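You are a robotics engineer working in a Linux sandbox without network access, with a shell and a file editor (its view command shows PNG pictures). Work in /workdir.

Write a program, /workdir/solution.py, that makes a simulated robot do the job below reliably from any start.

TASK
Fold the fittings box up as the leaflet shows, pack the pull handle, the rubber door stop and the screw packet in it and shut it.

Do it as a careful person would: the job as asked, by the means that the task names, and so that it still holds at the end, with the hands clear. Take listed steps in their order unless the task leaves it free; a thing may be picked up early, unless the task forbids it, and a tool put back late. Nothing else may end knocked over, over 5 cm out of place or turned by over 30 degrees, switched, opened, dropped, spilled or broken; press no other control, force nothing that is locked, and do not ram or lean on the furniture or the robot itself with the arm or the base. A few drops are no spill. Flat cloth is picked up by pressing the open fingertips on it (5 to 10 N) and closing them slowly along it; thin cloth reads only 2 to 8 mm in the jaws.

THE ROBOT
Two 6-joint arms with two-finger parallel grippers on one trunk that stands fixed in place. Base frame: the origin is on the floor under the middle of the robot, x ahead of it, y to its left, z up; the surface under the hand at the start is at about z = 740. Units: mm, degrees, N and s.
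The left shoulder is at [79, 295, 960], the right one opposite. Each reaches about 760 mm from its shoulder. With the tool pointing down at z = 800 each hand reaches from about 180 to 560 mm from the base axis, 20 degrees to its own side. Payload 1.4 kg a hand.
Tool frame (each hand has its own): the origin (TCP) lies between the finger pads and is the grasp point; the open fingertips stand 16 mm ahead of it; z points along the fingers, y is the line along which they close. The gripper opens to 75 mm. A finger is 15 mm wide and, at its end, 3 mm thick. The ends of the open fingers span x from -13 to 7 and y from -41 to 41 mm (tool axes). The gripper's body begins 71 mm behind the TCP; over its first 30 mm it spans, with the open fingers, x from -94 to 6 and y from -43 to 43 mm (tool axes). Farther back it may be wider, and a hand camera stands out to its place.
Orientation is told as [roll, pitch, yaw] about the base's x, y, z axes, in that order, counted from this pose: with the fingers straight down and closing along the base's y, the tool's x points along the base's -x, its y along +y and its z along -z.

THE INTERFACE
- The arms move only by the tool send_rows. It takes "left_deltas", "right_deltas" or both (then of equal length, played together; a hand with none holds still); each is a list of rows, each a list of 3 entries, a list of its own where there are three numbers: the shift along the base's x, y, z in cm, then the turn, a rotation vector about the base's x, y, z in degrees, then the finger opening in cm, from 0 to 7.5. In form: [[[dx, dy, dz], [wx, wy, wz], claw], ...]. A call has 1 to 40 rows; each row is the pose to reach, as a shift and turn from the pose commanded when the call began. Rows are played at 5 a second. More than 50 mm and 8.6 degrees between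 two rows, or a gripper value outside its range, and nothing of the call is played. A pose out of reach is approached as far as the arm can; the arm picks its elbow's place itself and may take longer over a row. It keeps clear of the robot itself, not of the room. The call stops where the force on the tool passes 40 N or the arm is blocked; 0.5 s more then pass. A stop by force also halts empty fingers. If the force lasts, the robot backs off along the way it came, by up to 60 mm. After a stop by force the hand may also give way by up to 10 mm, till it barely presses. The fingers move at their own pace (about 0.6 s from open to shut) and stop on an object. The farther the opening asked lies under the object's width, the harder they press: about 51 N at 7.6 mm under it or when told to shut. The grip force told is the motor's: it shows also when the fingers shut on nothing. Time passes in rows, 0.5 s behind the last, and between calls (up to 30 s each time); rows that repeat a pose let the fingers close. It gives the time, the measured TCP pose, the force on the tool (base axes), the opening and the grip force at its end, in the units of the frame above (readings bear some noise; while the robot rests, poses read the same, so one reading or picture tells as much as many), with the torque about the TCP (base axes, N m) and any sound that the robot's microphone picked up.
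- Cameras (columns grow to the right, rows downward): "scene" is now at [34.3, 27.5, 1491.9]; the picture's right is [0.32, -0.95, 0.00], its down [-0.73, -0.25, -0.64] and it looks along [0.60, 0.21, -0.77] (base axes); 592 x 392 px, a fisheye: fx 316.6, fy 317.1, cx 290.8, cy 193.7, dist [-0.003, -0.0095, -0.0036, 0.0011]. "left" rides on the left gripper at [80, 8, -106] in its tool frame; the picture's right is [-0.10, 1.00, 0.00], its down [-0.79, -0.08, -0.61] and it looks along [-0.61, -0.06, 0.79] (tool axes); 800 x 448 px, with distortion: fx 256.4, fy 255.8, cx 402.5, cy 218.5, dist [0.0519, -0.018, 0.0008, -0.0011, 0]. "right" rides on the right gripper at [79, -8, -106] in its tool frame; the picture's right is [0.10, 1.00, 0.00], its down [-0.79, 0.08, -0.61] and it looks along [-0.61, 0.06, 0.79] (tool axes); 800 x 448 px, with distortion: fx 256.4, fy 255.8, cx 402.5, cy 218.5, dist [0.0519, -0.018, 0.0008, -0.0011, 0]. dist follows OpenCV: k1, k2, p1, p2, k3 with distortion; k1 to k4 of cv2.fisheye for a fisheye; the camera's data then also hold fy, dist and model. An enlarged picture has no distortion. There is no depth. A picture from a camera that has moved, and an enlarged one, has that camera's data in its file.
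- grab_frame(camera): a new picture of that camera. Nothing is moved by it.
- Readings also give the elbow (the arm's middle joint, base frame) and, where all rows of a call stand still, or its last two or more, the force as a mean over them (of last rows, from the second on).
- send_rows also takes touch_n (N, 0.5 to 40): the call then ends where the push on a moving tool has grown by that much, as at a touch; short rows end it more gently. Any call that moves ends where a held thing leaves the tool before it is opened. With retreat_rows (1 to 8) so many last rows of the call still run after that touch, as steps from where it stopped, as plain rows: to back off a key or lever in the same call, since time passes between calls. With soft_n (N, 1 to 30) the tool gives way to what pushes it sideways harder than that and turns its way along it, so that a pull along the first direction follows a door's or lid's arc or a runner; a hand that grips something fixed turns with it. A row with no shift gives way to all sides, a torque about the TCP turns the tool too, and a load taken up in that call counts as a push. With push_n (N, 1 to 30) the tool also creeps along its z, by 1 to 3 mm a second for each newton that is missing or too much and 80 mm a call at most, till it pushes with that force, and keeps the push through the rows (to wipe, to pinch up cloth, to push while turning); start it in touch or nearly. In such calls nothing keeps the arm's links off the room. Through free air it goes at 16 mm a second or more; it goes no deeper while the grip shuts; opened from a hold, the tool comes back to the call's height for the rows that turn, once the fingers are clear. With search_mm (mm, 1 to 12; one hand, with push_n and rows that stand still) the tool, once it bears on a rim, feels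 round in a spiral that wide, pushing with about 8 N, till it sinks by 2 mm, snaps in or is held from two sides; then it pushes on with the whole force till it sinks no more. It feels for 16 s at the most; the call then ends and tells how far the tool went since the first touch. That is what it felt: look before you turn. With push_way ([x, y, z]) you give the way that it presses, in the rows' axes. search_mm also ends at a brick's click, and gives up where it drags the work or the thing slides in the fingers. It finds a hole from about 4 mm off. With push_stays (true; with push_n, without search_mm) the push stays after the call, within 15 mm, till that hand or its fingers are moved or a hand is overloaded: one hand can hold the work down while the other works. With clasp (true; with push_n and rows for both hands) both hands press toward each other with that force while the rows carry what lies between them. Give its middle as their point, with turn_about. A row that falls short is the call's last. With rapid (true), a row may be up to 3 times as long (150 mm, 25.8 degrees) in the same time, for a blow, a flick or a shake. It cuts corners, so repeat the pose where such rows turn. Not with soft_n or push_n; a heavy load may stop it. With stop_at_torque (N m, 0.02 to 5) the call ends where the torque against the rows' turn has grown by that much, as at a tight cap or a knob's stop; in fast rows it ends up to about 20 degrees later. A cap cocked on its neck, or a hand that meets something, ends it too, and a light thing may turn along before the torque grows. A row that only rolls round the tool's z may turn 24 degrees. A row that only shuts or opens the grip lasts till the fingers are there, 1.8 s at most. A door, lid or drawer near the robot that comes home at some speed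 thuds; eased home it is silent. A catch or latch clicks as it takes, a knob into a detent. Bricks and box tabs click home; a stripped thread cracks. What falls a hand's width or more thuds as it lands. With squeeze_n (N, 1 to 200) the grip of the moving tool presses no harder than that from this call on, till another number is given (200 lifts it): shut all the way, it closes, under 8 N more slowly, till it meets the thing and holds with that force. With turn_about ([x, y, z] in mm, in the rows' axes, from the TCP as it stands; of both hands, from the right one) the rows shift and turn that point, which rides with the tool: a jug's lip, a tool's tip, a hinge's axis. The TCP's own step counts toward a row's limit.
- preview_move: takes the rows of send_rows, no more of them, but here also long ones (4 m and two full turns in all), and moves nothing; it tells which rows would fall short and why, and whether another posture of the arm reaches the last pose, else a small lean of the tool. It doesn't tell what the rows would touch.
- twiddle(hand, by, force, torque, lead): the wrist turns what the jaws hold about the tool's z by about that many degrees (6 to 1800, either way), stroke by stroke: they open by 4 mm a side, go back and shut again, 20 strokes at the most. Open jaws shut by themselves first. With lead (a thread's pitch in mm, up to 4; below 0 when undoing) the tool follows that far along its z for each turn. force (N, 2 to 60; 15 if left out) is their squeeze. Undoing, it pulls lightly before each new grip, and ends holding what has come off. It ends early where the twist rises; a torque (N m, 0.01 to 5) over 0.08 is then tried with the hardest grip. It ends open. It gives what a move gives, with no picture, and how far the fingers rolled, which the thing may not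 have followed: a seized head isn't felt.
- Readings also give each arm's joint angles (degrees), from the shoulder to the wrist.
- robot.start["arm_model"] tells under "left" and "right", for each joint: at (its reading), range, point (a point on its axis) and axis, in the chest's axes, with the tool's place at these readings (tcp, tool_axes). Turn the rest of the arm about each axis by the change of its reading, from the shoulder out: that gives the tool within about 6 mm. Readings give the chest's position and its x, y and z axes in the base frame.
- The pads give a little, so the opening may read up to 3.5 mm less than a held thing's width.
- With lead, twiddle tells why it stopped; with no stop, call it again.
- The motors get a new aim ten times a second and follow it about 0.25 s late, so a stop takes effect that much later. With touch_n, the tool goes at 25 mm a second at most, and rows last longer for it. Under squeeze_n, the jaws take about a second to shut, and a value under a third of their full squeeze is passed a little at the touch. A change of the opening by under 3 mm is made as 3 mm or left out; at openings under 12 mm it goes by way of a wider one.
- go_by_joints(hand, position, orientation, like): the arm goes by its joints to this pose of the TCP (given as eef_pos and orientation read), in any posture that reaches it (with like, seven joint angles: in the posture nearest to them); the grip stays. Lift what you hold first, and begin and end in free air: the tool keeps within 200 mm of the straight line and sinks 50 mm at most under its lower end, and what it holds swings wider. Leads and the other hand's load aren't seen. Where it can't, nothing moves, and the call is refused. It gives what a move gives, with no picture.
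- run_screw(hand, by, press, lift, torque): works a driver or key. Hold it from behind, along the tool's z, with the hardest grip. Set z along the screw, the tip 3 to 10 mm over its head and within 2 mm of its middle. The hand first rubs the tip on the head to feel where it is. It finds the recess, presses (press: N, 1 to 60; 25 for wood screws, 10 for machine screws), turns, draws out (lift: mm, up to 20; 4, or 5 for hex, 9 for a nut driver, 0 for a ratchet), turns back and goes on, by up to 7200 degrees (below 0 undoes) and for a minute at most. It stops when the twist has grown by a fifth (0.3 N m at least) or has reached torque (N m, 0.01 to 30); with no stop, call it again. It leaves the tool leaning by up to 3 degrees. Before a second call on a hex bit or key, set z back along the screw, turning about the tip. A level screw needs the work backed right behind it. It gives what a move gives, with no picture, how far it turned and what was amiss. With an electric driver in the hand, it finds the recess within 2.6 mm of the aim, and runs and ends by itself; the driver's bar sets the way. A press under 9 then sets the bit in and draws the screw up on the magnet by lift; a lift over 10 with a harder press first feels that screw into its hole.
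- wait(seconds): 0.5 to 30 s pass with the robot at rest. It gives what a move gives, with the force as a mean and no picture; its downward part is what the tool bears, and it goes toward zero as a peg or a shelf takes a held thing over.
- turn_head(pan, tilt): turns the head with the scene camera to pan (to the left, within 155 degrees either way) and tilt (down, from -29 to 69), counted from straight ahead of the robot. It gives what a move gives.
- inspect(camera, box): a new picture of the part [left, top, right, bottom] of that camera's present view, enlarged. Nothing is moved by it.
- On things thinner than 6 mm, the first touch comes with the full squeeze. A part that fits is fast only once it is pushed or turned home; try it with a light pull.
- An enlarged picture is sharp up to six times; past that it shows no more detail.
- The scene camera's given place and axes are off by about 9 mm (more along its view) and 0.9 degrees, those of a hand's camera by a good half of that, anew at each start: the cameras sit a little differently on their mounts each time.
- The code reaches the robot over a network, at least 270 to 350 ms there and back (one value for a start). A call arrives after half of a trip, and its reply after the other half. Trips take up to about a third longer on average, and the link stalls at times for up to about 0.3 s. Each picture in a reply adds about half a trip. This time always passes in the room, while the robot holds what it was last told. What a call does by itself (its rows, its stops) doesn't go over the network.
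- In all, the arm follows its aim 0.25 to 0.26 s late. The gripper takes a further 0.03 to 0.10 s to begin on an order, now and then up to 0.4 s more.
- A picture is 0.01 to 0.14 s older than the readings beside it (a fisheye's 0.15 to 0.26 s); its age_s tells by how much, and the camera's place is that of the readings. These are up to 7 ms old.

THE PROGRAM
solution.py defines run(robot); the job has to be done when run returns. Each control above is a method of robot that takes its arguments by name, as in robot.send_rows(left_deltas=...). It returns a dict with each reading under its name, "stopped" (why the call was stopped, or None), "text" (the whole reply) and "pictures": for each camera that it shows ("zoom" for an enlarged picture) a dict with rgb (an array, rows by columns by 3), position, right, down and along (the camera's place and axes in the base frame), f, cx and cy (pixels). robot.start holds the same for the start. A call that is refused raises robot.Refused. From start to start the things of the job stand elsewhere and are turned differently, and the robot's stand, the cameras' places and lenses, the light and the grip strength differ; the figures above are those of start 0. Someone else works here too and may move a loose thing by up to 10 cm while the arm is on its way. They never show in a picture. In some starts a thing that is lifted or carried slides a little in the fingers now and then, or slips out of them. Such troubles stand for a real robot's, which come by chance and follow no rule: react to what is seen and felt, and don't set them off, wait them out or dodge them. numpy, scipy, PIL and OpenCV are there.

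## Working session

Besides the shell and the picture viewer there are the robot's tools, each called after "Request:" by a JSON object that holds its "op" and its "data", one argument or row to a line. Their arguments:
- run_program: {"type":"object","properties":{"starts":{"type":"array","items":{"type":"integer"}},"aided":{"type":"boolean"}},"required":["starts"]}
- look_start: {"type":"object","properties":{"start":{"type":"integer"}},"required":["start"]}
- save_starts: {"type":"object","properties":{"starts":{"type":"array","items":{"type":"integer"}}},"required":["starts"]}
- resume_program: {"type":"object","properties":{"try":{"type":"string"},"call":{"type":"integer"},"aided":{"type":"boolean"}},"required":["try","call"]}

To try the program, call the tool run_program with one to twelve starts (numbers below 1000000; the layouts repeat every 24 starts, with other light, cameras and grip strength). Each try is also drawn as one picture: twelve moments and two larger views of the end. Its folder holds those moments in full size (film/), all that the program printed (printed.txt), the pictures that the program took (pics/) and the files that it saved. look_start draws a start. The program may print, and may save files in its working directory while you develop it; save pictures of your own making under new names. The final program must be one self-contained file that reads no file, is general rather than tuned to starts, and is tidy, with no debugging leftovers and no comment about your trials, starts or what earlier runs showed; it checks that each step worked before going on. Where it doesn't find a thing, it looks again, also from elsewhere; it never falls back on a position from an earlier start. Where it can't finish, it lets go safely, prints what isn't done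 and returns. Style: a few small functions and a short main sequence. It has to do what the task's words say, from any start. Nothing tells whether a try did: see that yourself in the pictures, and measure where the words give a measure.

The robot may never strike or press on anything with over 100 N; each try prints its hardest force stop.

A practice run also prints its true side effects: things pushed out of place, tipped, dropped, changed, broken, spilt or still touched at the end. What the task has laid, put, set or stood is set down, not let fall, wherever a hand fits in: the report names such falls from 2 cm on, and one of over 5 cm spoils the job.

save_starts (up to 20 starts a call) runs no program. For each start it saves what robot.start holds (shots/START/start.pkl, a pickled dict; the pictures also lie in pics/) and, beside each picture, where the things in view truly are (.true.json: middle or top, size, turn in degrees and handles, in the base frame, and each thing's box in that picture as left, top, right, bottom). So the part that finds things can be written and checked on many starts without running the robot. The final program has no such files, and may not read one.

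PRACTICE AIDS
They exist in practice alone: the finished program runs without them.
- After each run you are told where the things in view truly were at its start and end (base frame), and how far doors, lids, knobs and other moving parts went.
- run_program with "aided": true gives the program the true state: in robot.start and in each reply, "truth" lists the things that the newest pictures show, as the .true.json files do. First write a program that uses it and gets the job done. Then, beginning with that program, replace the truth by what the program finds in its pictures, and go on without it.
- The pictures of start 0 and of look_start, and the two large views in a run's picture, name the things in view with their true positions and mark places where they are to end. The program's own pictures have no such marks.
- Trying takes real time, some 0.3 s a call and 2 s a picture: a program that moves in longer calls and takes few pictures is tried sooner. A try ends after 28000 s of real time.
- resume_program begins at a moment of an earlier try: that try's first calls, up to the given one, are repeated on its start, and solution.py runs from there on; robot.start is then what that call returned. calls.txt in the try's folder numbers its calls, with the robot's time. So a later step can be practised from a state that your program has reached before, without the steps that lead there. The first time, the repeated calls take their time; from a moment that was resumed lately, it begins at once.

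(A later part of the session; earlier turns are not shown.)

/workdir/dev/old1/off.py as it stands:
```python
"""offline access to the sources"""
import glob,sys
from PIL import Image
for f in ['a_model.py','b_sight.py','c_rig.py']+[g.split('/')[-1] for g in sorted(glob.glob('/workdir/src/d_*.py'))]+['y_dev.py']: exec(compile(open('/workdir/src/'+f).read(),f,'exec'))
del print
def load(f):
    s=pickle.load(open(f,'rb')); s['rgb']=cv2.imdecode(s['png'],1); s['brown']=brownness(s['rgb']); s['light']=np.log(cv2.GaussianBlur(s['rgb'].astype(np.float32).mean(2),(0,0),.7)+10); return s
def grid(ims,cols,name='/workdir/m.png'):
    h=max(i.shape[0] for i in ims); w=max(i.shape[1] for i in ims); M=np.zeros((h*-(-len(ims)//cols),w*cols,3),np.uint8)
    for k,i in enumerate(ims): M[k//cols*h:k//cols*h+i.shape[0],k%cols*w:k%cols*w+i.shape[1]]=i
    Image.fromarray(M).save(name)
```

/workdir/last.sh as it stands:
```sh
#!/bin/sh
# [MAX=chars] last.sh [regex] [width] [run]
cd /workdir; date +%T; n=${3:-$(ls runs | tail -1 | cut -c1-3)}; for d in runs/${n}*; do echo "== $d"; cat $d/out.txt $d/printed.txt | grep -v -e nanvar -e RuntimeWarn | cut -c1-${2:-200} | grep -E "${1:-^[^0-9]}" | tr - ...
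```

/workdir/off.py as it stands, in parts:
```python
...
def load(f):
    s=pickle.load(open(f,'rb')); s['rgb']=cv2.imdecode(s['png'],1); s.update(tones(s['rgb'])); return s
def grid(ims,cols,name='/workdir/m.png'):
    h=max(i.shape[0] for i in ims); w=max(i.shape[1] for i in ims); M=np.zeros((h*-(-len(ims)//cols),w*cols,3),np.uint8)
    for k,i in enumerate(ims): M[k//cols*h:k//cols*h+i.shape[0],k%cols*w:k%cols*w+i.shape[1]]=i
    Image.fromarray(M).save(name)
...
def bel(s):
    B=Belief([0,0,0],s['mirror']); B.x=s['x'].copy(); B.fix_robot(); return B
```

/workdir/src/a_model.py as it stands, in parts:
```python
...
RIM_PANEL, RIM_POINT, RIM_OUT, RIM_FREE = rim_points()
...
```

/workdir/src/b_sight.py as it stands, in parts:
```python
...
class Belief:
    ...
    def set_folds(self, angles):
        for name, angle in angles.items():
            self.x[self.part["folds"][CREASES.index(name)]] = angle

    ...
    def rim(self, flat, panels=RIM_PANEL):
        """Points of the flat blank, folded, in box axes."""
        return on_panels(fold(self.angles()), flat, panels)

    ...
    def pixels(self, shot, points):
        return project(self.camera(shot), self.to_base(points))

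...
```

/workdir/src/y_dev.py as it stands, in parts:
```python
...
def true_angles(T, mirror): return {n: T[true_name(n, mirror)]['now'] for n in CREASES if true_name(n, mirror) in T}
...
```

Request:
{"op": "run_program", "data": {
  "starts": [1,3,5,18],
  "aided": true
}}

```text
start 1: the program ran to its end; ended at 355 s after 136 calls; force stops 0; side effects: none; picture: runs/053_start1/film.png
truly, at the start (base frame, mm): fittings box middle [489.0, -105.0, 741.0], turned 2.0 degrees; pull handle middle [587.0, 306.0, 750.0], turned -35.0 degrees; fittings box inside top [489.0, -104.0, 743.0], turned 2.0 degrees; rubber door stop middle [446.0, 262.0, 750.0], turned -62.0 degrees; screw packet middle [679.0, -95.0, 750.0], turned 38.0 degrees; hanger screw middle [470.0, 478.0, 762.0], turned 0.0 degrees; hanger screw middle [470.0, 453.0, 762.0], turned 0.0 degrees; hanger screw middle [470.0, 503.0, 762.0], turned 0.0 degrees; hanger screw middle [470.0, 528.0, 762.0], turned 0.0 degrees; screw block middle [470.0, 490.0, 750.0], turned -90.0 degrees; hub cap middle [400.0, 660.0, 745.0], turned 0.0 degrees; electric cross screwdriver middle [584.0, 470.0, 899.0], turned -90.0 degrees; way bar (green end pushed in: it drives in; red: o middle [579.0, 470.0, 848.0], slid to 5.0 (shut -5.0, open 5.0); fittings box inner wall middle [495.0, -262.0, 741.0], turned to -0.0 degrees (shut 90.0, open 0.0); fittings box left front ear middle [367.0, -212.0, 741.0], turned to -0.0 degrees (shut 90.0, open 0.0); electric cross screwdriver shaft middle [585.0, 470.0, 795.0], turned to -0.0 degrees (shut 0.0, open 360.0)
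truly, at the end (base frame, mm): fittings box middle [396.0, -86.0, 742.0], turned 0.0 degrees; pull handle middle [587.0, 306.0, 750.0], turned -35.0 degrees; fittings box inside top [396.0, -85.0, 743.0], turned 0.0 degrees; rubber door stop middle [397.0, 296.0, 750.0], turned -19.0 degrees; screw packet middle [400.0, -359.0, 750.0], turned -1.0 degrees; screw block middle [470.0, 490.0, 750.0], turned -90.0 degrees; electric cross screwdriver middle [584.0, 470.0, 899.0], turned -90.0 degrees; fittings box left front ear middle [289.0, -189.0, 765.0], turned to -0.3 degrees (shut 90.0, open 0.0); fittings box inner wall middle [397.0, -243.0, 742.0], turned to -0.0 degrees (shut 90.0, open 0.0); nylon wheel middle [400.0, 730.0, 745.0], turned -90.0 degrees; fittings box wall top middle [397.0, -215.0, 742.0], turned to -0.0 degrees (shut 90.0, open 0.0); tool block middle [585.0, 470.0, 775.0], turned -90.0 degrees; fittings box lid flap middle [396.0, 203.0, 742.0], turned to 0.0 degrees (shut 90.0, open 0.0); fittings box front wall middle [397.0, -188.0, 742.0], turned to 0.0 degrees (shut 90.0, open 0.0); fittings box left lid wing middle [281.0, 114.0, 742.0], turned to 0.1 degrees (shut 90.0, open 0.0); fittings box right front ear middle [505.0, -189.0, 765.0], turned to 0.0 degrees (shut 90.0, open 0.0)
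truly, parts that move: way bar (green end pushed in: it drives in; red: o slides from -5 (shut) to 5 (open) mm: 5 at the start, 5 to 5 on the way, 5 at the end; fittings box inner wall turns from 90 (shut) to 0 (open) degrees: -0 at the start, -0 to -0 on the way, -0 at the end; fittings box left front ear turns from 90 (shut) to 0 (open) degrees: -0 at the start, -12.2 to -0 on the way, -0.3 at the end; electric cross screwdriver shaft turns from 0 (shut) to 360 (open) degrees: -0 at the start, -0 to -0 on the way, -0 at the end; fittings box left side turns from 90 (shut) to 0 (open) degrees: 0 at the start, 0 to 140.6 on the way, 75.1 at the end; fittings box left lid wing turns from 90 (shut) to 0 (open) degrees: 0 at the start, 0 to 0.1 on the way, 0.1 at the end; fittings box wall top turns from 90 (shut) to 0 (open) degrees: -0 at the start, -0 to -0 on the way, -0 at the end; fittings box lid flap turns from 90 (shut) to 0 (open) degrees: 0 at the start, 0 to 0 on the way, 0 at the end

start 3: the program crashed; ended at 158 s after 67 calls; force stops 0; side effects: fb screws is still touched; picture: runs/053_start3/film.png
truly, at the start (base frame, mm): fittings box middle [422.0, -105.0, 741.0], turned -169.0 degrees; pull handle middle [515.0, 173.0, 750.0], turned -90.0 degrees; fittings box inside top [422.0, -107.0, 743.0], turned -169.0 degrees; rubber door stop middle [348.0, 220.0, 750.0], turned -158.0 degrees; screw packet middle [745.0, -393.0, 750.0], turned 98.0 degrees; hanger screw middle [470.0, 503.0, 762.0], turned 0.0 degrees; hanger screw middle [470.0, 478.0, 762.0], turned 0.0 degrees; hanger screw middle [470.0, 528.0, 762.0], turned 0.0 degrees; hanger screw middle [470.0, 453.0, 762.0], turned 0.0 degrees; screw block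 middle [470.0, 490.0, 750.0], turned -90.0 degrees; hub cap middle [400.0, 605.0, 745.0], turned 0.0 degrees; electric cross screwdriver middle [584.0, 470.0, 899.0], turned -90.0 degrees; way bar (green end pushed in: it drives in; red: o middle [579.0, 470.0, 848.0], slid to 5.0 (shut -5.0, open 5.0); hub cap middle [400.0, 660.0, 745.0], turned 0.0 degrees; fittings box right side middle [298.0, -130.0, 741.0], turned to 0.0 degrees (shut 90.0, open 0.0); fittings box right back ear middle [318.0, -228.0, 741.0], turned to 0.0 degrees (shut 90.0, open 0.0)
truly, at the end (base frame, mm): fittings box middle [422.0, -105.0, 741.0], turned -169.0 degrees; pull handle middle [394.0, 343.0, 750.0], turned 1.0 degrees; fittings box inside top [422.0, -107.0, 743.0], turned -169.0 degrees; rubber door stop middle [536.0, 279.0, 750.0], turned 111.0 degrees; screw packet middle [490.0, -432.0, 860.0], turned 90.0 degrees; fittings box lid flap middle [479.0, -388.0, 741.0], turned to 0.0 degrees (shut 90.0, open 0.0); fittings box lid middle [461.0, -298.0, 741.0], turned to 0.0 degrees (shut 90.0, open 0.0); fittings box left lid wing middle [575.0, -279.0, 741.0], turned to 0.0 degrees (shut 90.0, open 0.0); fittings box right lid wing middle [348.0, -324.0, 741.0], turned to 0.0 degrees (shut 90.0, open 0.0); fittings box back wall middle [442.0, -204.0, 741.0], turned to -0.0 degrees (shut 90.0, open 0.0); fittings box left back ear middle [565.0, -179.0, 741.0], turned to 0.0 degrees (shut 90.0, open 0.0); fittings box right back ear middle [318.0, -228.0, 741.0], turned to 0.0 degrees (shut 90.0, open 0.0); hanger screw middle [470.0, 503.0, 762.0], turned 0.0 degrees; hub cap middle [400.0, 605.0, 745.0], turned 0.0 degrees; hanger screw middle [470.0, 528.0, 762.0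], turned 0.0 degrees; screw block middle [470.0, 490.0, 750.0], turned -90.0 degrees
truly, parts that move: way bar (green end pushed in: it drives in; red: o slides from -5 (shut) to 5 (open) mm: 5 at the start, 5 to 5 on the way, 5 at the end; fittings box right side turns from 90 (shut) to 0 (open) degrees: 0 at the start, 0 to 0 on the way, 0 at the end; fittings box right back ear turns from 90 (shut) to 0 (open) degrees: 0 at the start, 0 to 0 on the way, 0 at the end; fittings box right lid wing turns from 90 (shut) to 0 (open) degrees: 0 at the start, 0 to 0 on the way, 0 at the end; fittings box lid flap turns from 90 (shut) to 0 (open) degrees: 0 at the start, 0 to 0 on the way, 0 at the end; fittings box lid turns from 90 (shut) to 0 (open) degrees: 0 at the start, 0 to 0 on the way, 0 at the end; fittings box back wall turns from 90 (shut) to 0 (open) degrees: -0 at the start, -0 to -0 on the way, -0 at the end; fittings box right front ear turns from 90 (shut) to 0 (open) degrees: -0 at the start, -0 to -0 on the way, -0 at the end
Traceback (most recent call last):
  File "solution.py", line 1528, in run
    try: attempt(rig, f, TRIES)
         ~~~~~~~^^^^^^^^^^^^^^^
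  File "solution.py", line 1385, in attempt
    return step(rig)
  File "solution.py", line 1035, in clear_table
    move_aside(rig, grip)
    ~~~~~~~~~~^^^^^^^^^^^
  File "solution.py", line 1003, in move_aside
    set_down(rig, grip, 85, grip.spare + Z, attitude(180, (grip.pitch, 0)))
    ~~~~~~~~^^^^^^^^^^^^^^^^^^^^^^^^^^^^^^^^^^^^^^^^^^^^^^^^^^^^^^^^^^^^^^^
  File "solution.py", line 997, in set_down
    rig.move({hand: [within_reach(rig, hand, point, frame)]}, 16, hold=2)
    ~~~~~~~~^^^^^^^^^^^^^^^^^^^^^^^^^^^^^^^^^^^^^^^^^^^^^^^^^^^^^^^^^^^^^
  File "solution.py", line 1450, in move
    r = _move(s, ways, *a, **kw)
  File "solution.py", line 665, in move
    return self.play(rows + rows[-1:] * hold, options)
           ~~~~~~~~~^^^^^^^^^^^^^^^^^^^^^^^^^^^^^^^^^^
  File "solution.py", line 1446, in play
    return _play(s, rows, options)
  File "solution.py", line 702, in play
    self.settle(hand)
    ~~~~~~~~~~~^^^^^^
  File "solution.py", line 710, in settle
    self.reply = self.robot.go_by_joints(hand=hand, position=list(self.reply[hand + "_eef_pos"]),
                 ~~~~~~~~~~~~~~~~~~~~~~~^^^^^^^^^^^^^^^^^^^^^^^^^^^^^^^^^^^^^^^^^^^^^^^^^^^^^^^^^
  File "solution.py", line 1413, in call
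    r = getattr(s._r, name)(**kw); s.n += 1
Refused: it found no way there; nothing moved

start 5: the program ran to its end; ended at 718 s after 239 calls; force stops 2, the hardest at 58 N; side effects: fit box on the floor; picture: runs/053_start5/film.png
truly, at the start (base frame, mm): fittings box middle [455.0, -45.0, 741.0], turned -22.0 degrees; pull handle middle [651.0, 240.0, 750.0], turned 128.0 degrees; fittings box inside top [456.0, -44.0, 743.0], turned -22.0 degrees; rubber door stop middle [505.0, 334.0, 750.0], turned 179.0 degrees; screw packet middle [641.0, -370.0, 750.0], turned 121.0 degrees; fittings box left front ear middle [300.0, -92.0, 741.0], turned to -0.0 degrees (shut 90.0, open 0.0); fittings box left back ear middle [377.0, 96.0, 741.0], turned to 0.0 degrees (shut 90.0, open 0.0); fittings box front wall middle [417.0, -139.0, 741.0], turned to -0.0 degrees (shut 90.0, open 0.0); fittings box wall top middle [406.0, -165.0, 741.0], turned to -0.0 degrees (shut 90.0, open 0.0); fittings box left side middle [338.0, 3.0, 741.0], turned to 0.0 degrees (shut 90.0, open 0.0); fittings box inner wall middle [396.0, -190.0, 741.0], turned to -0.0 degrees (shut 90.0, open 0.0); fittings box left lid wing middle [424.0, 184.0, 741.0], turned to 0.0 degrees (shut 90.0, open 0.0); fittings box back wall middle [494.0, 48.0, 741.0], turned to -0.0 degrees (shut 90.0, open 0.0); fittings box lid middle [530.0, 137.0, 741.0], turned to 0.0 degrees (shut 90.0, open 0.0); fittings box right front ear middle [533.0, -188.0, 741.0], turned to -0.0 degrees (shut 90.0, open 0.0); fittings box right side middle [572.0, -93.0, 741.0], turned to 0.0 degrees (shut 90.0, open 0.0)
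truly, at the end (base frame, mm): fittings box middle [383.0, 314.0, 2.0], turned 52.0 degrees; pull handle middle [379.0, 295.0, 750.0], turned 168.0 degrees; fittings box inside top [382.0, 315.0, 3.0], turned 52.0 degrees; rubber door stop middle [505.0, 334.0, 750.0], turned 179.0 degrees; screw packet middle [402.0, -356.0, 750.0], turned 179.0 degrees; screw block middle [470.0, 490.0, 750.0], turned -90.0 degrees; electric cross screwdriver middle [584.0, 470.0, 899.0], turned -90.0 degrees; way bar (green end pushed in: it drives in; red: o middle [579.0, 470.0, 848.0], slid to 5.0 (shut -5.0, open 5.0); electric cross screwdriver shaft middle [585.0, 470.0, 795.0], turned to -0.0 degrees (shut 0.0, open 360.0); tool block middle [585.0, 470.0, 775.0], turned -90.0 degrees
truly, parts that move: fittings box left front ear turns from 90 (shut) to 0 (open) degrees: -0 at the start, -15.4 to 167.3 on the way, 92.2 at the end; fittings box left back ear turns from 90 (shut) to 0 (open) degrees: 0 at the start, -15.4 to 167.6 on the way, 94.2 at the end; fittings box front wall turns from 90 (shut) to 0 (open) degrees: -0 at the start, -0 to 1.5 on the way, 0 at the end; fittings box wall top turns from 90 (shut) to 0 (open) degrees: -0 at the start, -0 to -0 on the way, 0 at the end; fittings box left side turns from 90 (shut) to 0 (open) degrees: 0 at the start, 0 to 142.1 on the way, 73.2 at the end; fittings box inner wall turns from 90 (shut) to 0 (open) degrees: -0 at the start, -0 to -0 on the way, -0 at the end; fittings box left lid wing turns from 90 (shut) to 0 (open) degrees: 0 at the start, 0 to 0.1 on the way, 0.1 at the end; fittings box back wall turns from 90 (shut) to 0 (open) degrees: -0 at the start, -6.2 to -0 on the way, -0 at the end

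start 18: the program ran to its end; ended at 444 s after 171 calls; force stops 0; side effects: none; picture: runs/053_start18/film.png
truly, at the start (base frame, mm): fittings box middle [418.0, 125.0, 741.0], turned 176.0 degrees; pull handle middle [531.0, 391.0, 750.0], turned -100.0 degrees; fittings box inside top [417.0, 123.0, 743.0], turned 176.0 degrees; rubber door stop middle [724.0, 457.0, 750.0], turned -167.0 degrees; screw packet middle [626.0, -102.0, 750.0], turned 10.0 degrees; fittings box right lid wing middle [288.0, -67.0, 741.0], turned to 0.0 degrees (shut 90.0, open 0.0); fittings box right back ear middle [285.0, 33.0, 741.0], turned to 0.0 degrees (shut 90.0, open 0.0); fittings box lid middle [404.0, -72.0, 741.0], turned to 0.0 degrees (shut 90.0, open 0.0); fittings box back wall middle [410.0, 24.0, 741.0], turned to -0.0 degrees (shut 90.0, open 0.0); fittings box right side middle [292.0, 133.0, 741.0], turned to 0.0 degrees (shut 90.0, open 0.0); fittings box lid flap middle [397.0, -163.0, 741.0], turned to 0.0 degrees (shut 90.0, open 0.0); hanger screw middle [420.0, 553.0, 762.0], turned 0.0 degrees; hanger screw middle [420.0, 578.0, 762.0], turned 0.0 degrees; hanger screw middle [420.0, 603.0, 762.0], turned 0.0 degrees; screw block middle [420.0, 590.0, 750.0], turned -90.0 degrees; hanger screw middle [420.0, 628.0, 762.0], turned 0.0 degrees
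truly, at the end (base frame, mm): fittings box middle [411.0, 93.0, 742.0], turned 178.0 degrees; pull handle middle [531.0, 391.0, 750.0], turned -100.0 degrees; fittings box inside top [411.0, 91.0, 743.0], turned 178.0 degrees; rubber door stop middle [406.0, 358.0, 750.0], turned 151.0 degrees; screw packet middle [409.0, -295.0, 750.0], turned -2.0 degrees; electric cross screwdriver middle [534.0, 570.0, 899.0], turned -90.0 degrees; screw block middle [420.0, 590.0, 750.0], turned -90.0 degrees; fittings box inner wall middle [414.0, 191.0, 811.0], turned to 13.5 degrees (shut 90.0, open 0.0); tool block middle [535.0, 570.0, 775.0], turned -90.0 degrees; fittings box wall top middle [414.0, 198.0, 785.0], turned to 39.8 degrees (shut 90.0, open 0.0); fittings box right front ear middle [334.0, 168.0, 772.0], turned to 89.7 degrees (shut 90.0, open 0.0); fittings box front wall middle [413.0, 184.0, 761.0], turned to 54.1 degrees (shut 90.0, open 0.0); fittings box lid flap middle [403.0, -196.0, 742.0], turned to 0.0 degrees (shut 90.0, open 0.0); fittings box right side middle [303.0, 96.0, 765.0], turned to 75.9 degrees (shut 90.0, open 0.0); fittings box left front ear middle [491.0, 164.0, 772.0], turned to 89.9 degrees (shut 90.0, open 0.0)
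truly, parts that move: fittings box right lid wing turns from 90 (shut) to 0 (open) degrees: 0 at the start, 0 to 0 on the way, 0 at the end; fittings box right back ear turns from 90 (shut) to 0 (open) degrees: 0 at the start, -14.6 to 164 on the way, 90.1 at the end; fittings box lid turns from 90 (shut) to 0 (open) degrees: 0 at the start, 0 to 0 on the way, -0 at the end; fittings box back wall turns from 90 (shut) to 0 (open) degrees: -0 at the start, -0 to -0 on the way, 0 at the end; fittings box right side turns from 90 (shut) to 0 (open) degrees: 0 at the start, 0 to 141.8 on the way, 75.9 at the end; fittings box lid flap turns from 90 (shut) to 0 (open) degrees: 0 at the start, 0 to 0 on the way, 0 at the end; way bar (green end pushed in: it drives in; red: o slides from -5 (shut) to 5 (open) mm: 5 at the start, 5 to 5 on the way, 5 at the end; fittings box right front ear turns from 90 (shut) to 0 (open) degrees: -0 at the start, -14.6 to 163.9 on the way, 89.7 at the end
```

```bash
cd /workdir && MAX=3500 ./last.sh
```

```text
15:21:05
== runs/053_start1
shares [0.99, 0.97, 0.81, 0.69, 0.79, 0.85, 0.88, 0.98] [ 1.9 -3.4 0.4];CHECKPOINT calibrate 25 t=53; T 26 x=489 y=-105 yaw=2 | saw fit 0.98 err [ 1.8 -3.4 0.4]; found 29 pull [584, 303, 147] 0.94/0.63 e4 rubb [444, 259, 0] 0.89/0.39 e3 scre [681, -96, 36] 0.91/0.13 e2; near rubber 0.81 [ 3. 5. -0.];PICK 34 rubber door stop cost 21 pitch 12 gap 36; T 40 | saw fit 0.98 err [ 1.9 -3.4 0.4]; found 43 rubb [395, 293, 0] 0.87/0.39 e4; near screw 0.71 [10. -1. 2.];PICK 48 screw packet cost 53 pitch 43 gap 39; T 54 x=477 | saw fit 0.98 err [ 1.9 -3.4 -0.1]; found 57 scre [402, -361, 0] 0.91/0.11 e3;CHECKPOINT clear_table 57 t=125; T 64 x=408 y=-88 | saw fit 0.93 err [ 2. -4. 0.]; T 69 x=396 y=-85 | saw fit 0.90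 err [ 0.9 -4.1 0.4];CHECKPOINT place_box 69 t=165; T 84 fs=131 fbe=-30 y=-87 yaw=0 ; T 87 fs=74 fbe=-12 | saw fs=76 fit 0.79 err [ 2. -3.2 0.4]; T 94 ns=141 nfe=-12 nbe=-12 ; T 97 ns=75 nbe=-0 | saw ns=74 fit 0.84 err [ 0.4 -3.3 0.2];CHECKPOINT fold_sides 98 t=252; T 101 nfe=-0 | saw nbe=-2 fit 0.87 err [ 1.3 -4.1 0.3]; T 104 nbe=47 ; T 109 ns=90 nbe=35 ; T 112 ns=75 | saw ns=74 nbe=34 fit 0.77 err [ 1.1 -4.1 0.3]; T 115 nbe=47 ; T 120 ns=91 nbe=35 ; T 123 ns=75 | saw ns=74 nbe=34 fit 0.76 err [ 1. -4.1 0.3]; T 126 nbe=47 ; T 131 ns=92 nbe=35 ; T 134 ns=75 | saw ns=74 nbe=34 fit 0.77 err [ 1. -3.9 0.4];FAILED 134 the near back ear does not stay in ;GAVE UP the near back ear does not stay in;
== runs/053_start18
shares [0.98, 0.98, 0.91, 0.71, 0.85, 0.89, 0.89, 0.98] [-11.1 -0.7 -0.1];CHECKPOINT calibrate 25 t=54; T 26 x=418 y=125 yaw=-4 | saw fit 0.98 err [-11.2 -0.6 -0. ]; found 29 pull [519, 388, 81] 0.85/0.83 e12 rubb [714, 457, 0] 0.85/0.34 e10 scre [616, -104, 12] 0.90/0.29 e10; near rubber 0.82 [4. 9. 5.];PICK 34 rubber door stop cost 65 pitch 50 gap 36; T 40 | saw fit 0.98 err [-11.2 -0.7 -0. ]; found 43 rubb [394, 357, 0] 0.84/0.34 e12; near screw 0.83 [2. 1. 1.];PICK 48 screw packet cost 47 pitch 28 gap 40; T 54 | saw fit 0.98 err [-11.2 -0.7 -0.1]; found 57 scre [396, -295, 0] 0.68/0.31 e13;CHECKPOINT clear_table 57 t=128; T 62 x=410 y=92 yaw=-2 | saw fit 0.98 err [-10.6 0.3 -0.2];CHECKPOINT place_box 62 t=150; T 72 fs=140 ffe=-10 fbe=-10 ; T 75 fs=78 fbe=-1 | saw fs=78 fit 0.96 err [-10.8 -0.2 0. ]; T 82 ffe=-1 ns=142 nfe=-15 nbe=-15 ; T 85 ns=76 nbe=-2 | saw ns=74 fit 0.94 err [-11.2 -0. 0.2];CHECKPOINT fold_sides 86 t=222; T 89 nfe=-2 | saw nbe=-4 fit 0.97 err [-10.9 -0.1 0.2]; T 92 ns=85 nbe=110 ; T 97 nbe=164 ; T 100 ns=72 nbe=90 | saw ns=70 nbe=88 fit 0.84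 err [-10.8 -0. 0.1]; T 101 | saw fbe=2 fit 0.80 err [-10.3 -0. 0. ]; T 104 fs=83 fbe=109 ; T 109 fs=88 fbe=163 ; T 112 fs=75 fbe=88 | saw fs=76 fbe=88 fit 0.79 err [-10.2 -0.2 -0. ];CHECKPOINT fold_back_ears 113 t=291; T 116 | saw nfe=-4 fit 0.92 err [-10.9 -0.1 0.2]; T 119 ns=85 nfe=110 ; T 124 ns=90 nfe=164 ; T 127 ns=73 nfe=90 | saw ns=72 nfe=92 fit 0.92 err [-11. -0.1 0.2]; T 128 | saw ffe=-2 fit 0.93 err [-10.8 -0.1 0.2]; T 131 fs=82 ffe=109 ; T 136 fs=87 ffe=163 ; T 139 fs=76 ffe=90 | saw fs=76 ffe=90 fit 0.94 err [-10.6 -0.1 0.2];CHECKPOINT fold_front_ears 140 t=359; T 149 front=94 top=9 inner=9 ffe=111 nfe=104 ; T 152 front=50 top=7 ffe=90 nfe=90 | saw front=48 top=12(7) inner=8 fit 0.93 err [-11.7 -0.2 0.4]; T 155 front=96 top=45 inner=26 ffe=118 ns=77 nfe=118 ; T 158 top=48 inner=30 fs=79 ffe=120 ns=78 nfe=122 ; T 169 front=54 top=40 inner=14 ffe=90 ns=76 nfe=90 | saw front=56 top=30(40) inner=20(14) fit 0.83 err [-11. -0.2 0.4];FAILED 169 the front wall's tabs are not in their slots ;GAVE UP the front wall's tabs are not in their slots;
== runs/053_start3
== runs/053_start5
shares [0.97, 0.93, 0.77, 0.85, 0.83, 0.84, 0.81, 0.98] [11.5 -2.7 0.2];CHECKPOINT calibrate 25 t=54; T 26 x=455 y=-45 yaw=-22 | saw fit 0.97 err [11.5 -2.6 0.2]; found 29 pull [660, 239, 129] 0.96/0.61 e9 rubb [513, 332, 0] 0.85/0.43 e8 scre [656, -370, 120] 0.80/0.23 e15; near pull h 0.56 [11. -4. 3.];CLIP 32 left [-3.9 90.1 11.6 57.3 23.6 39.7];CLIP 33 left [-4.1 90.6 11.6 56.7 23.5 41.4];PICK 34 pull handle cost 44 pitch 36 gap 16; T 40 | saw fit 0.98 err [11.8 -2.4 0.9]; found 43 pull [383, 281, 0] 0.91/0.62 e7;CLIP 44 right [ -1.8 -7.7 106.1 86.5 -2.8 0.9]; near screw 0.59 [ 2. -5. 2.];PICK 48 screw packet cost 55 pitch 43 gap 39;CLIP 53 right [ -1.3 -5.7 104. 86.6 -0.6 0.4]; T 54 |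 saw fit 0.97 err [11.8 -2.4 0.9]; found 57 scre [416, -356, 0] 0.80/0.27 e14;CHECKPOINT clear_table 57 t=129;CLIP 58 right [ -9. -7.1 105.6 86.5 -3. -6.2];CLIP 61 right [ -2.1 -7.7 104. 86.6 -0.6 -0.1]; T 64 x=382 y=-83 yaw=-6 | saw fit 0.91 err [12.6 -2.6 0.6];CLIP 65 right [ -8.9 -7.1 105.6 86.5 -3. -6.1];CLIP 68 right [ -1.4 -7.7 104. 86.6 -0.6 0.5]; T 69 y=-88 yaw=-4 | saw fit 0.88 err [12.3 -2.5 0.8];CHECKPOINT place_box 69 t=170; T 80 fs=138 ffe=-7 fbe=-28 x=385 y=-91 ; T 83 fs=78 fbe=-11 | saw fs=80 fit 0.73 err [12.5 -2.3 0.4]; T 90 ffe=-1 ns=142 nfe=-15 nbe=-15 ; T 93 ns=76 nbe=-2 | saw ns=74 fit 0.81 err [11.8 -2.5 0.2];CHECKPOINT fold_sides 94 t=242; T 97 nfe=-2 | saw nbe=-6(-2) fit 0.53 err [14. -2.7 0.7]; T 100 back=-6 lid=5 ns=102 nbe=33 x=388 y=-94 yaw=-6 ; T 105 back=0 lid=-0 ns=80 nbe=15 ; T 108 ns=76 | saw ns=72(76) nbe=16 fit 0.66 err [11.7 -2.8 0.9]; T 111 ns=80 nbe=107 ; T 116 ns=65 nbe=168 yaw=-3 ; T 119 ns=59 nbe=95 x=386 | saw ns=58 nbe=92 fit 0.66 err [12.2 -2.8 0.6]; T 120 | saw fbe=-10 fit 0.53 err [11.3 -2.7 0.3];CLIP 121 left [-27.8 80.1 11.6 87.4 34.9 61.9]; T 123 fs=93 fbe=41 x=384 yaw=-1 ; T 128 fs=88 fbe=19 ; T 131 fs=78 | saw fs=82(78) fbe=18 fit 0.46 err [14.3 -3.1 0.6]; T 134 fs=85 fbe=122 ; T 139 fs=88 fbe=172 y=-92 ; T 142 fs=73 fbe=95 | saw fs=76 fbe=94 fit 0.47 err [13.9 -2.8 0.6];CHECKPOINT fold_back_ears 143 t=364; T 146 y=-94 | saw nfe=-4 fit 0.60 err [11.9 -3.1 0.2]; T 149 ns=83 nfe=112 ; T 154 nfe=167 ; T 157 ns=73 nfe=93 | saw ns=72 nfe=96(93) fit 0.65 err [11.2 -2.6 1. ];CLIP 160 right [ -2.6 -7.7 103.9 86.6 -3. -0.6]; T 162 | saw ffe=-2 fit 0.61 err [11.1 -3.1 0.9]; T 165 fs=75 ffe=2 x=329 y=-56 yaw=-11 ; T 170 ;CLIP 174 right [ -1.4 -7.7 104. 86.6 -2.9 2.6]; T 176 | saw fs=78 ffe=0 fit 0.60 err [11.8 -3.7 0.8]; T 179 fs=77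 x=282 y=-18 yaw=-18 ; T 184 ;CLIP 188 right [ -2.4 -7.7 104. 86.6 -0.7 -0.3]; T 190 | saw fs=78 ffe=0 fit 0.50 err [ 9.9 -3.4 0.6];NOTE 192 ['heard: thud']; T 193 x=383 y=314 yaw=52 ; T 198 ;CLIP 202 right [ -1.3 -5.7 104. 86.6 -0.7 2.7];FAILED 204 the box is not to be seen in the shape it should have ;LOOKFAIL the box is not to be seen in the shape it should have; T 204 | saw fs=78 ffe=90 fit 0.12 err [ 480.9 -555.2 -51.4];CHECKPOINT fold_front_ears 204 t=514;CLIP 205 left [ -8.5 50.2 46.1 86.6 10.6 -10.2];CLIP 206 left [-28.7 92.1 11.6 63.5 23.5 -32.1];CLIP 207 right [-19.5 43.1 53.9 88.6 -3.5 -16.9];CLIP 208 right [-7.4 89.2 12.1 84.7 -3.3 -6.6];CLIP 210 right [-6.3 97.7 15.6 76.8 -5.6 -4. ];CLIP 211 right [ 1.4 96.4 14.3 77.2 28.8 6.6];CLIP 212 right [-7.6 86.5 12.1 87.1 -3. -6.3];CLIP 213 right [-7.1 89.1 12.1 82.2 -2.9 -4.5];CLIP 215 right [-6.1 97.7 15.6 76.8 -5. -3.6];CLIP 216 right [ 1.4 91.9 14.3 77.2 28.8 6.6];CLIP 217 right [-7.3 86.5 12.1 87.1 -3.1 -5.2];CLIP 218 right [-7
```

```bash
cd /workdir && sed -n '/CHECKPOINT fold_sides/,/T 112/p' runs/053_start1/out.txt | cut -c1-150; echo; sed -n '/CHECKPOINT fold_sides/,/T 100/p' runs/053_start18/out.txt | cut -c1-150; echo; sed -n '/CHECKPOINT fold_sides/,/T 108/p' runs/053_start5/out.txt | cut -c1-150; sed -n '/CHECKPOINT fold_back_ears/,/T 170/p' runs/053_start5/out.txt | cut -c1-150
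```

```text
CHECKPOINT fold_sides 98 t=252
99 r at=-15 -28 13 o=180 0 30 d=0 1 0 f=0 0 0 F=-1 1 -1 g=0
100 r at=-15 -28 3 o=180 0 30 d=-1 -2 -2 f=0 0 -14 F=0 -1 -17 g=0
   T 101 nfe=-0 | saw nbe=-2 fit 0.87 err [ 1.3 -4.1  0.3]
102 l at=-139 107 10 o=90 11 -36 d=-3 4 -2 f=0 0 0 F=0 1 -3 g=72
103 l at=-52 67 10 o=90 -4 -36 d=6 -6 4 f=0 -1 0 F=2 -3 -1 g=72
   T 104 nbe=47 
105 l at=-80 131 75 o=90 -4 -36 d=2 1 2 f=0 0 0 F=2 1 2 g=72
106 l at=-99 128 24 o=90 0 -25 d=-4 1 -1 f=0 0 0 F=-1 0 -2 g=60
107 l at=-99 52 24 o=90 0 -25 d=-2 0 -1 f=0 0 0 F=2 -4 -2 g=60
108 l at=-97 52 24 o=90 0 -25 d=-5 -1 0 f=0 0 0 F=4 -2 -1 g=12
   T 109 ns=90 nbe=35 
110 l at=-99 80 79 o=90 0 -25 d=2 0 1 f=0 0 0 F=0 0 2 g=50
111 l at=0 335 115 o=90 0 0 d=3 1 4 f=0 0 0 F=3 -1 0 g=50
   T 112 ns=75 | saw ns=74 nbe=34 fit 0.77 err [ 1.1 -4.1  0.3]

CHECKPOINT fold_sides 86 t=222
87 l at=-15 -28 13 o=180 0 30 d=-1 0 0 f=0 0 0 F=0 0 -1 g=0
88 l at=-15 -28 3 o=180 0 30 d=-3 -2 -3 f=0 0 -14 F=0 0 -16 g=0
   T 89 nfe=-2 | saw nbe=-4 fit 0.97 err [-10.9  -0.1   0.2]
90 r at=-139 107 10 o=90 11 -36 d=-1 2 -1 f=0 0 0 F=0 0 -3 g=72
91 r at=-52 67 10 o=90 -4 -36 d=-1 -1 2 f=0 -1 0 F=4 -4 -1 g=72
   T 92 ns=85 nbe=110 
93 r at=-80 131 75 o=90 -4 -36 d=0 0 1 f=0 0 0 F=1 1 3 g=72
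94 r at=-99 128 24 o=90 0 -25 d=-1 1 0 f=0 0 0 F=0 0 -2 g=60
95 r at=-99 52 24 o=90 0 -25 d=-1 5 -1 f=0 0 0 F=3 -4 -2 g=60
96 r at=-97 52 24 o=90 0 -25 d=-1 4 -1 f=0 0 0 F=5 -5 -2 g=12
   T 97 nbe=164 
98 r at=-99 80 79 o=90 0 -25 d=1 1 -1 f=0 0 0 F=1 0 2 g=50
99 r at=0 335 115 o=90 0 0 d=-1 0 0 f=0 0 0 F=4 0 0 g=50
   T 100 ns=72 nbe=90 | saw ns=70 nbe=88 fit 0.84 err [-10.8  -0.    0.1]

CHECKPOINT fold_sides 94 t=242
95 r at=-15 -28 13 o=180 0 30 d=-3 0 -1 f=0 0 0 F=0 1 -1 g=0
96 r at=-15 -28 3 o=180 0 30 d=-2 -4 -2 f=0 0 -14 F=5 2 -20 g=0
   T 97 nfe=-2 | saw nbe=-6(-2) fit 0.53 err [14.  -2.7  0.7]
98 l at=-139 107 10 o=90 11 -36 d=0 1 -1 f=0 0 0 F=0 -1 -2 g=72
99 l at=-52 67 10 o=90 -4 -36 d=-28 44 16 f=0 -1 0 F=10 -17 -21 g=72
   T 100 back=-6 lid=5 ns=102 nbe=33 x=388 y=-94 yaw=-6 
101 l at=-80 131 75 o=90 -4 -36 d=-1 -1 0 f=0 0 0 F=-1 0 3 g=72
102 l at=-99 128 24 o=90 0 -25 d=0 -1 0 f=0 0 0 F=-1 0 -2 g=60
103 l at=-99 52 24 o=90 0 -25 d=0 0 -2 f=0 0 0 F=3 -4 0 g=60
104 l at=-97 52 24 o=90 0 -25 d=-4 -1 -1 f=0 0 0 F=4 -3 -1 g=13
   T 105 back=0 lid=-0 ns=80 nbe=15 
106 l at=-99 80 79 o=90 0 -25 d=0 0 -1 f=0 0 0 F=2 0 2 g=50
107 l at=0 335 115 o=90 0 0 d=0 1 -1 f=0 0 0 F=5 -1 0 g=50
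   T 108 ns=76 | saw ns=72(76) nbe=16 fit 0.66 err [11.7 -2.8  0.9]
CHECKPOINT fold_back_ears 143 t=364
144 l at=-15 55 13 o=180 0 -38 d=-5 -2 1 f=0 0 0 F=0 -1 -3 g=0
145 l at=-15 55 3 o=180 0 -38 d=-6 -1 7 f=0 0 -14 F=6 -3 -21 g=0
   T 146 y=-94 | saw nfe=-4 fit 0.60 err [11.9 -3.1  0.2]
147 r at=-139 -107 10 o=270 11 36 d=-4 1 -1 f=0 0 0 F=-1 1 -2 g=72
148 r at=-52 -67 10 o=270 -4 36 d=-4 2 0 f=0 1 0 F=3 1 -1 g=72
   T 149 ns=83 nfe=112 
150 r at=-80 -131 75 o=270 -4 36 d=1 -2 -1 f=0 0 0 F=1 -1 2 g=72
151 r at=-99 -128 24 o=270 0 25 d=-1 -1 -1 f=0 0 0 F=0 2 -3 g=60
152 r at=-99 -52 24 o=270 0 25 d=-1 -3 -3 f=0 0 0 F=3 2 -1 g=60
153 r at=-97 -52 24 o=270 0 25 d=-3 0 -1 f=0 0 0 F=2 0 2 g=11
   T 154 nfe=167 
155 r at=-99 -80 79 o=270 0 25 d=2 2 -1 f=0 0 0 F=0 0 4 g=50
156 r at=0 -205 115 o=270 0 0 d=0 -1 0 f=0 0 0 F=5 1 1 g=50
   T 157 ns=73 nfe=93 | saw ns=72 nfe=96(93) fit 0.65 err [11.2 -2.6  1. ]
159 l at=-20 56 90 o=181 0 -38 d=0 -1 0 f=0 0 0 F=0 0 2 g=0
CLIP 160 right [ -2.6  -7.7 103.9  86.6  -3.   -0.6]
160 l at=-147 568 250 o=180 0 0 d=-2 2 0 f=0 0 0 F=3 3 3 g=0
160 r at=-146 -372 250 o=180 0 0 d=1 0 -1 f=0 0 0 F=2 -3 3 g=50
   T 162  | saw ffe=-2 fit 0.61 err [11.1 -3.1  0.9]
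163 r at=139 -107 10 o=270 -11 36 d=0 1 0 f=0 0 0 F=-1 1 -2 g=72
164 r at=52 -67 10 o=270 4 36 d=2 4 2 f=0 1 0 F=-3 -1 2 g=72
   T 165 fs=75 ffe=2 x=329 y=-56 yaw=-11 
166 r at=80 -131 75 o=270 4 36 d=2 -1 0 f=0 0 0 F=0 -1 3 g=72
167 r at=99 -128 24 o=270 0 25 d=-3 -1 -1 f=0 0 0 F=0 1 -2 g=60
168 r at=99 -52 24 o=270 0 25 d=0 1 -2 f=0 0 0 F=6 1 -1 g=60
169 r at=97 -52 24 o=270 0 25 d=2 0 -1 f=0 0 0 F=-5 -1 1 g=12
   T 170  
```

```bash
cd /workdir && cat off.py && cat dev/old1/d_fold.py | sed -n '/def fold_ear/,/^def fold_front/p' | head -80; ls dev/old1; ls runs/053_start1/shots | tr '\n' ' '
```

```text
"""offline access to the sources"""
import glob,sys
from PIL import Image
for f in [g.split('/')[-1] for g in sorted(glob.glob('/workdir/src/[a-y]_*.py'))]: exec(compile(open('/workdir/src/'+f).read(),f,'exec'))
del print
def load(f):
    s=pickle.load(open(f,'rb')); s['rgb']=cv2.imdecode(s['png'],1); s.update(tones(s['rgb'])); return s
def grid(ims,cols,name='/workdir/m.png'):
    h=max(i.shape[0] for i in ims); w=max(i.shape[1] for i in ims); M=np.zeros((h*-(-len(ims)//cols),w*cols,3),np.uint8)
    for k,i in enumerate(ims): M[k//cols*h:k//cols*h+i.shape[0],k%cols*w:k%cols*w+i.shape[1]]=i
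    Image.fromarray(M).save(name)
import warnings; warnings.simplefilter('ignore')
def bel(s):
    B=Belief([0,0,0],s['mirror']); B.x=s['x'].copy(); B.fix_robot(); return B
def fold_ear(rig, hand, name, head, lean):
    """Swings a standing ear in, pushing it low down so that its side wall stays upright."""
    parent, (u, v), way, _ = PANELS[name]
    path, (gap, slant) = [], (66, 7) if u > 0 else (0, 17)
    for angle in (-60, -30, 0, 25, 50, 75, 100, 125, 150):
        flat = np.array([np.sign(u) * (110 + max(angle, 0) / 10), v, -5]) + 46 * way
        at, frame = on_panel(name, flat, {parent: 90, name: angle})
        path.append(key(at, head, (slant * frame[0, 2] * (angle >= 0), lean), force=0.7 * frame[:, 2]))
    at = path[0][AT] + 3 * np.sign(u) * X
    rig.move({hand: [key(at + 75 * Z, head, path[0][LEAN], gap, outer_pad(head, u * X, gap)), key(at)]})
    rig.move({hand: path}, 16, hold=1)
    truth(rig, hand)
    rig.move({hand: [key(path[6][AT]), key(path[4][AT] + 10 * Z), key(path[3][AT] + 70 * Z)]}, 25)


def between(names, *stages):
    steps = [np.linspace(a, b, 4)[:3] for a, b in zip(stages, stages[1:])] + [stages[-1:]]
    return [dict(zip(names, angles)) for angles in np.concatenate(steps)]


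FRONT, LID = ("front", "top", "inner"), ("back", "lid")


def roll_over(rig, hand):
    """Carries the inner wall over the ears with one finger and squeezes it home against the other."""
    now = [rig.belief.angles()[name] for name in FRONT]
    path = [on_panel("inner", [-10, -166, 0], angles) for angles in between(FRONT, np.subtract(now, (15, 0, 0)), (80, *now[1:]), (88, 65, 60))]
    path = [key(at, force=2 * frame[:, 2]) for at, frame in path]
    rig.move({hand: [key(path[0][AT] + 40 * Z, 180, (0, 0), 62, 31), key(path[0][AT])]})
    rig.move({hand: path}, 14); truth(rig, hand)
    rig.move({hand: [key((-10, -76 + k * 3.5, 36 - k), gap=62 - 7 * k, pad=0, force=-2 * Z) for k in range(1, 5)]}, 14)
    rig.move({hand: [key((-10, -62, 11), force=-2 * Z), key((-10, -71, 13))]}, 14); truth(rig, hand)
    for _ in range(3):
        rig.move({hand: [key(gap=0)]}, hold=3, squeeze_n=200); truth(rig, hand)
        rig.move({hand: [key(lean=(0, -10), force=-6 * Z)]}, 12, hold=3, squeeze_n=14); text = rig.reply["text"]; truth(rig, hand)
        rig.move({hand: [key(gap=36), key(lean=(0, 0))]}, 12)
        if "click" in text: break
    withdraw(rig, hand)


def pinch_ear(rig, hand, name, width):
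    """Straddles a side wall, which doubles its ear back, and squeezes the two together."""
    u, v = np.sign(PANELS[name][1])
    away, over = np.array([u * 99, v * 128, 24]), np.array([u * 99, v * 52, 24])
    rig.move({hand: [key(away + 55 * Z, 180 - 90 * v, (0, -25 * v), 60, 0), key(away)]})
    rig.move({hand: [key(over)]}, 16); truth(rig, hand)
    rig.move({hand: [key(over - u * (width / 2 - 4) * X, gap=width)]}, hold=3, squeeze_n=200); truth(rig, hand)
    rig.move({hand: [key(over, gap=50), key(over + 28 * v * Y), key(over + 28 * v * Y + 55 * Z)]}, 25)


def lift_lid(rig, hand):
    """Takes the standing flap and draws the lid and the back wall up by it, so that a finger fits under them."""
    flap = rig.belief.angles()["flap"]
    path = [key(on_panel("flap", [-30, 292, 1.5], {"back": a, "lid": -max(0, a - 40) / 2, "flap": flap})[0],
                *rolled(180, (10, 0), Y, min(a, 20 + a / 2) + flap - 90)) for a in range(0, 65, 8)]
    rig.move({hand: [key(path[0][AT] + 50 * turn(flap * X) @ Y, path[0][HEAD], path[0][LEAN], 40, 0), path[0]]})
    rig.move({hand: [key(gap=0)]}, hold=7, squeeze_n=20)
    rig.move({hand: path}, 30, hold=1); truth(rig, hand)
    rig.move({hand: path[:2:-1]}, 30)
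    rig.move({hand: [key(gap=40)]}, hold=1)
    at = path[3][AT]
    rig.move({hand: [key(at + (0, 5, 40)), key(at + (0, 70, 30)), key((-10, 325, 40), 180, (0, -45), 0)]})


def lid_path(stages):
    """Waypoints of a fingertip on the lid's outside: (back wall's fold, lid's fold, mm from the crease, push)."""
    path = []
    for back, lid, reach, push in stages:
        at, frame = on_panel("lid", [-10, 125.6 + reach, -3], {"back": back, "lid": lid})
        path.append(key(at, 180, (0, np.interp(back + lid, (100, 180), (-52, -30))), 0, 0, push * frame[:, 2]))
    return path


def raise_back(rig, hand):
    """Reaches under the lid and pushes on it near its crease, which brings the back wall up first."""
    rig.move({hand: [key((-10, 270, 25), 180, (0, -52), 0, 0), key((-10, 170, 30))]}, 25); truth(rig, hand)
    for k in lid_path([(30, 30, 15, 0), (50, 20, 18, 1), (70, 20, 22, 2), (92, 20, 28, 3)]):
        rig.move({hand: [k]}, 18); truth(rig, hand)
a_model.py
b_sight.py
c_rig.py
d_fold.py
dry.py
e13.py
e9.py
mk.sh
off.py
y_dev.py
z_run.py
003.pkl 004.pkl 007.pkl 008.pkl 010.pkl 011.pkl 013.pkl 014.pkl 016.pkl 017.pkl 019.pkl 020.pkl 022.pkl 023.pkl 025.pkl 026.pkl 027.pkl 028.pkl 029.pkl 031.pkl 040.pkl 041.pkl 042.pkl 043.pkl 045.pkl 054.pkl 055.pkl 056.pkl 057.pkl 062.pkl 063.pkl 064.pkl 069.pkl 084.pkl 087.pkl 094.pkl 097.pkl 101.pkl 104.pkl 109.pkl 112.pkl 115.pkl 120.pkl 123.pkl 126.pkl 131.pkl 134.pkl 
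```

```bash
cd /workdir && cat > v.py <<'EOF'
"""v.py cols scale run:shot[:o] ... ; o = overlay rim"""
from off import *
def show(spec, scale):
    r,n,*o=spec.split(':'); s=load(f'runs/{r}/shots/{int(n):03d}.pkl'); im=s['rgb'].copy()
    if o and 'o' in o[0]:
        B=bel(s)
        if 't' in o[0]: B.set_folds(true_angles(s['T'],B.mirror))
        for p in B.pixels(s,B.rim(RIM_POINT)): cv2.circle(im,tuple(np.int32(p*16)),14,(0,255,0),-1,cv2.LINE_AA,4)
    if len(o)>1:
        l,t,rr,b=map(int,o[1].split(',')); im=im[t:b,l:rr]
    k=scale/im.shape[1]
    return cv2.resize(im,None,fx=k,fy=k,interpolation=cv2.INTER_AREA if k<1 else cv2.INTER_CUBIC)
if __name__=='__main__': grid([show(a,int(sys.argv[2])) for a in sys.argv[3:]],int(sys.argv[1]))
EOF
python3 v.py 3 520 053_start1:104:n:200,100,620,400 053_start18:92:n:200,100,620,400 053_start5:100:n:200,100,620,400 053_start5:97:ot 053_start5:146:ot 053_start18:89:ot
```

```text
(no output)
```

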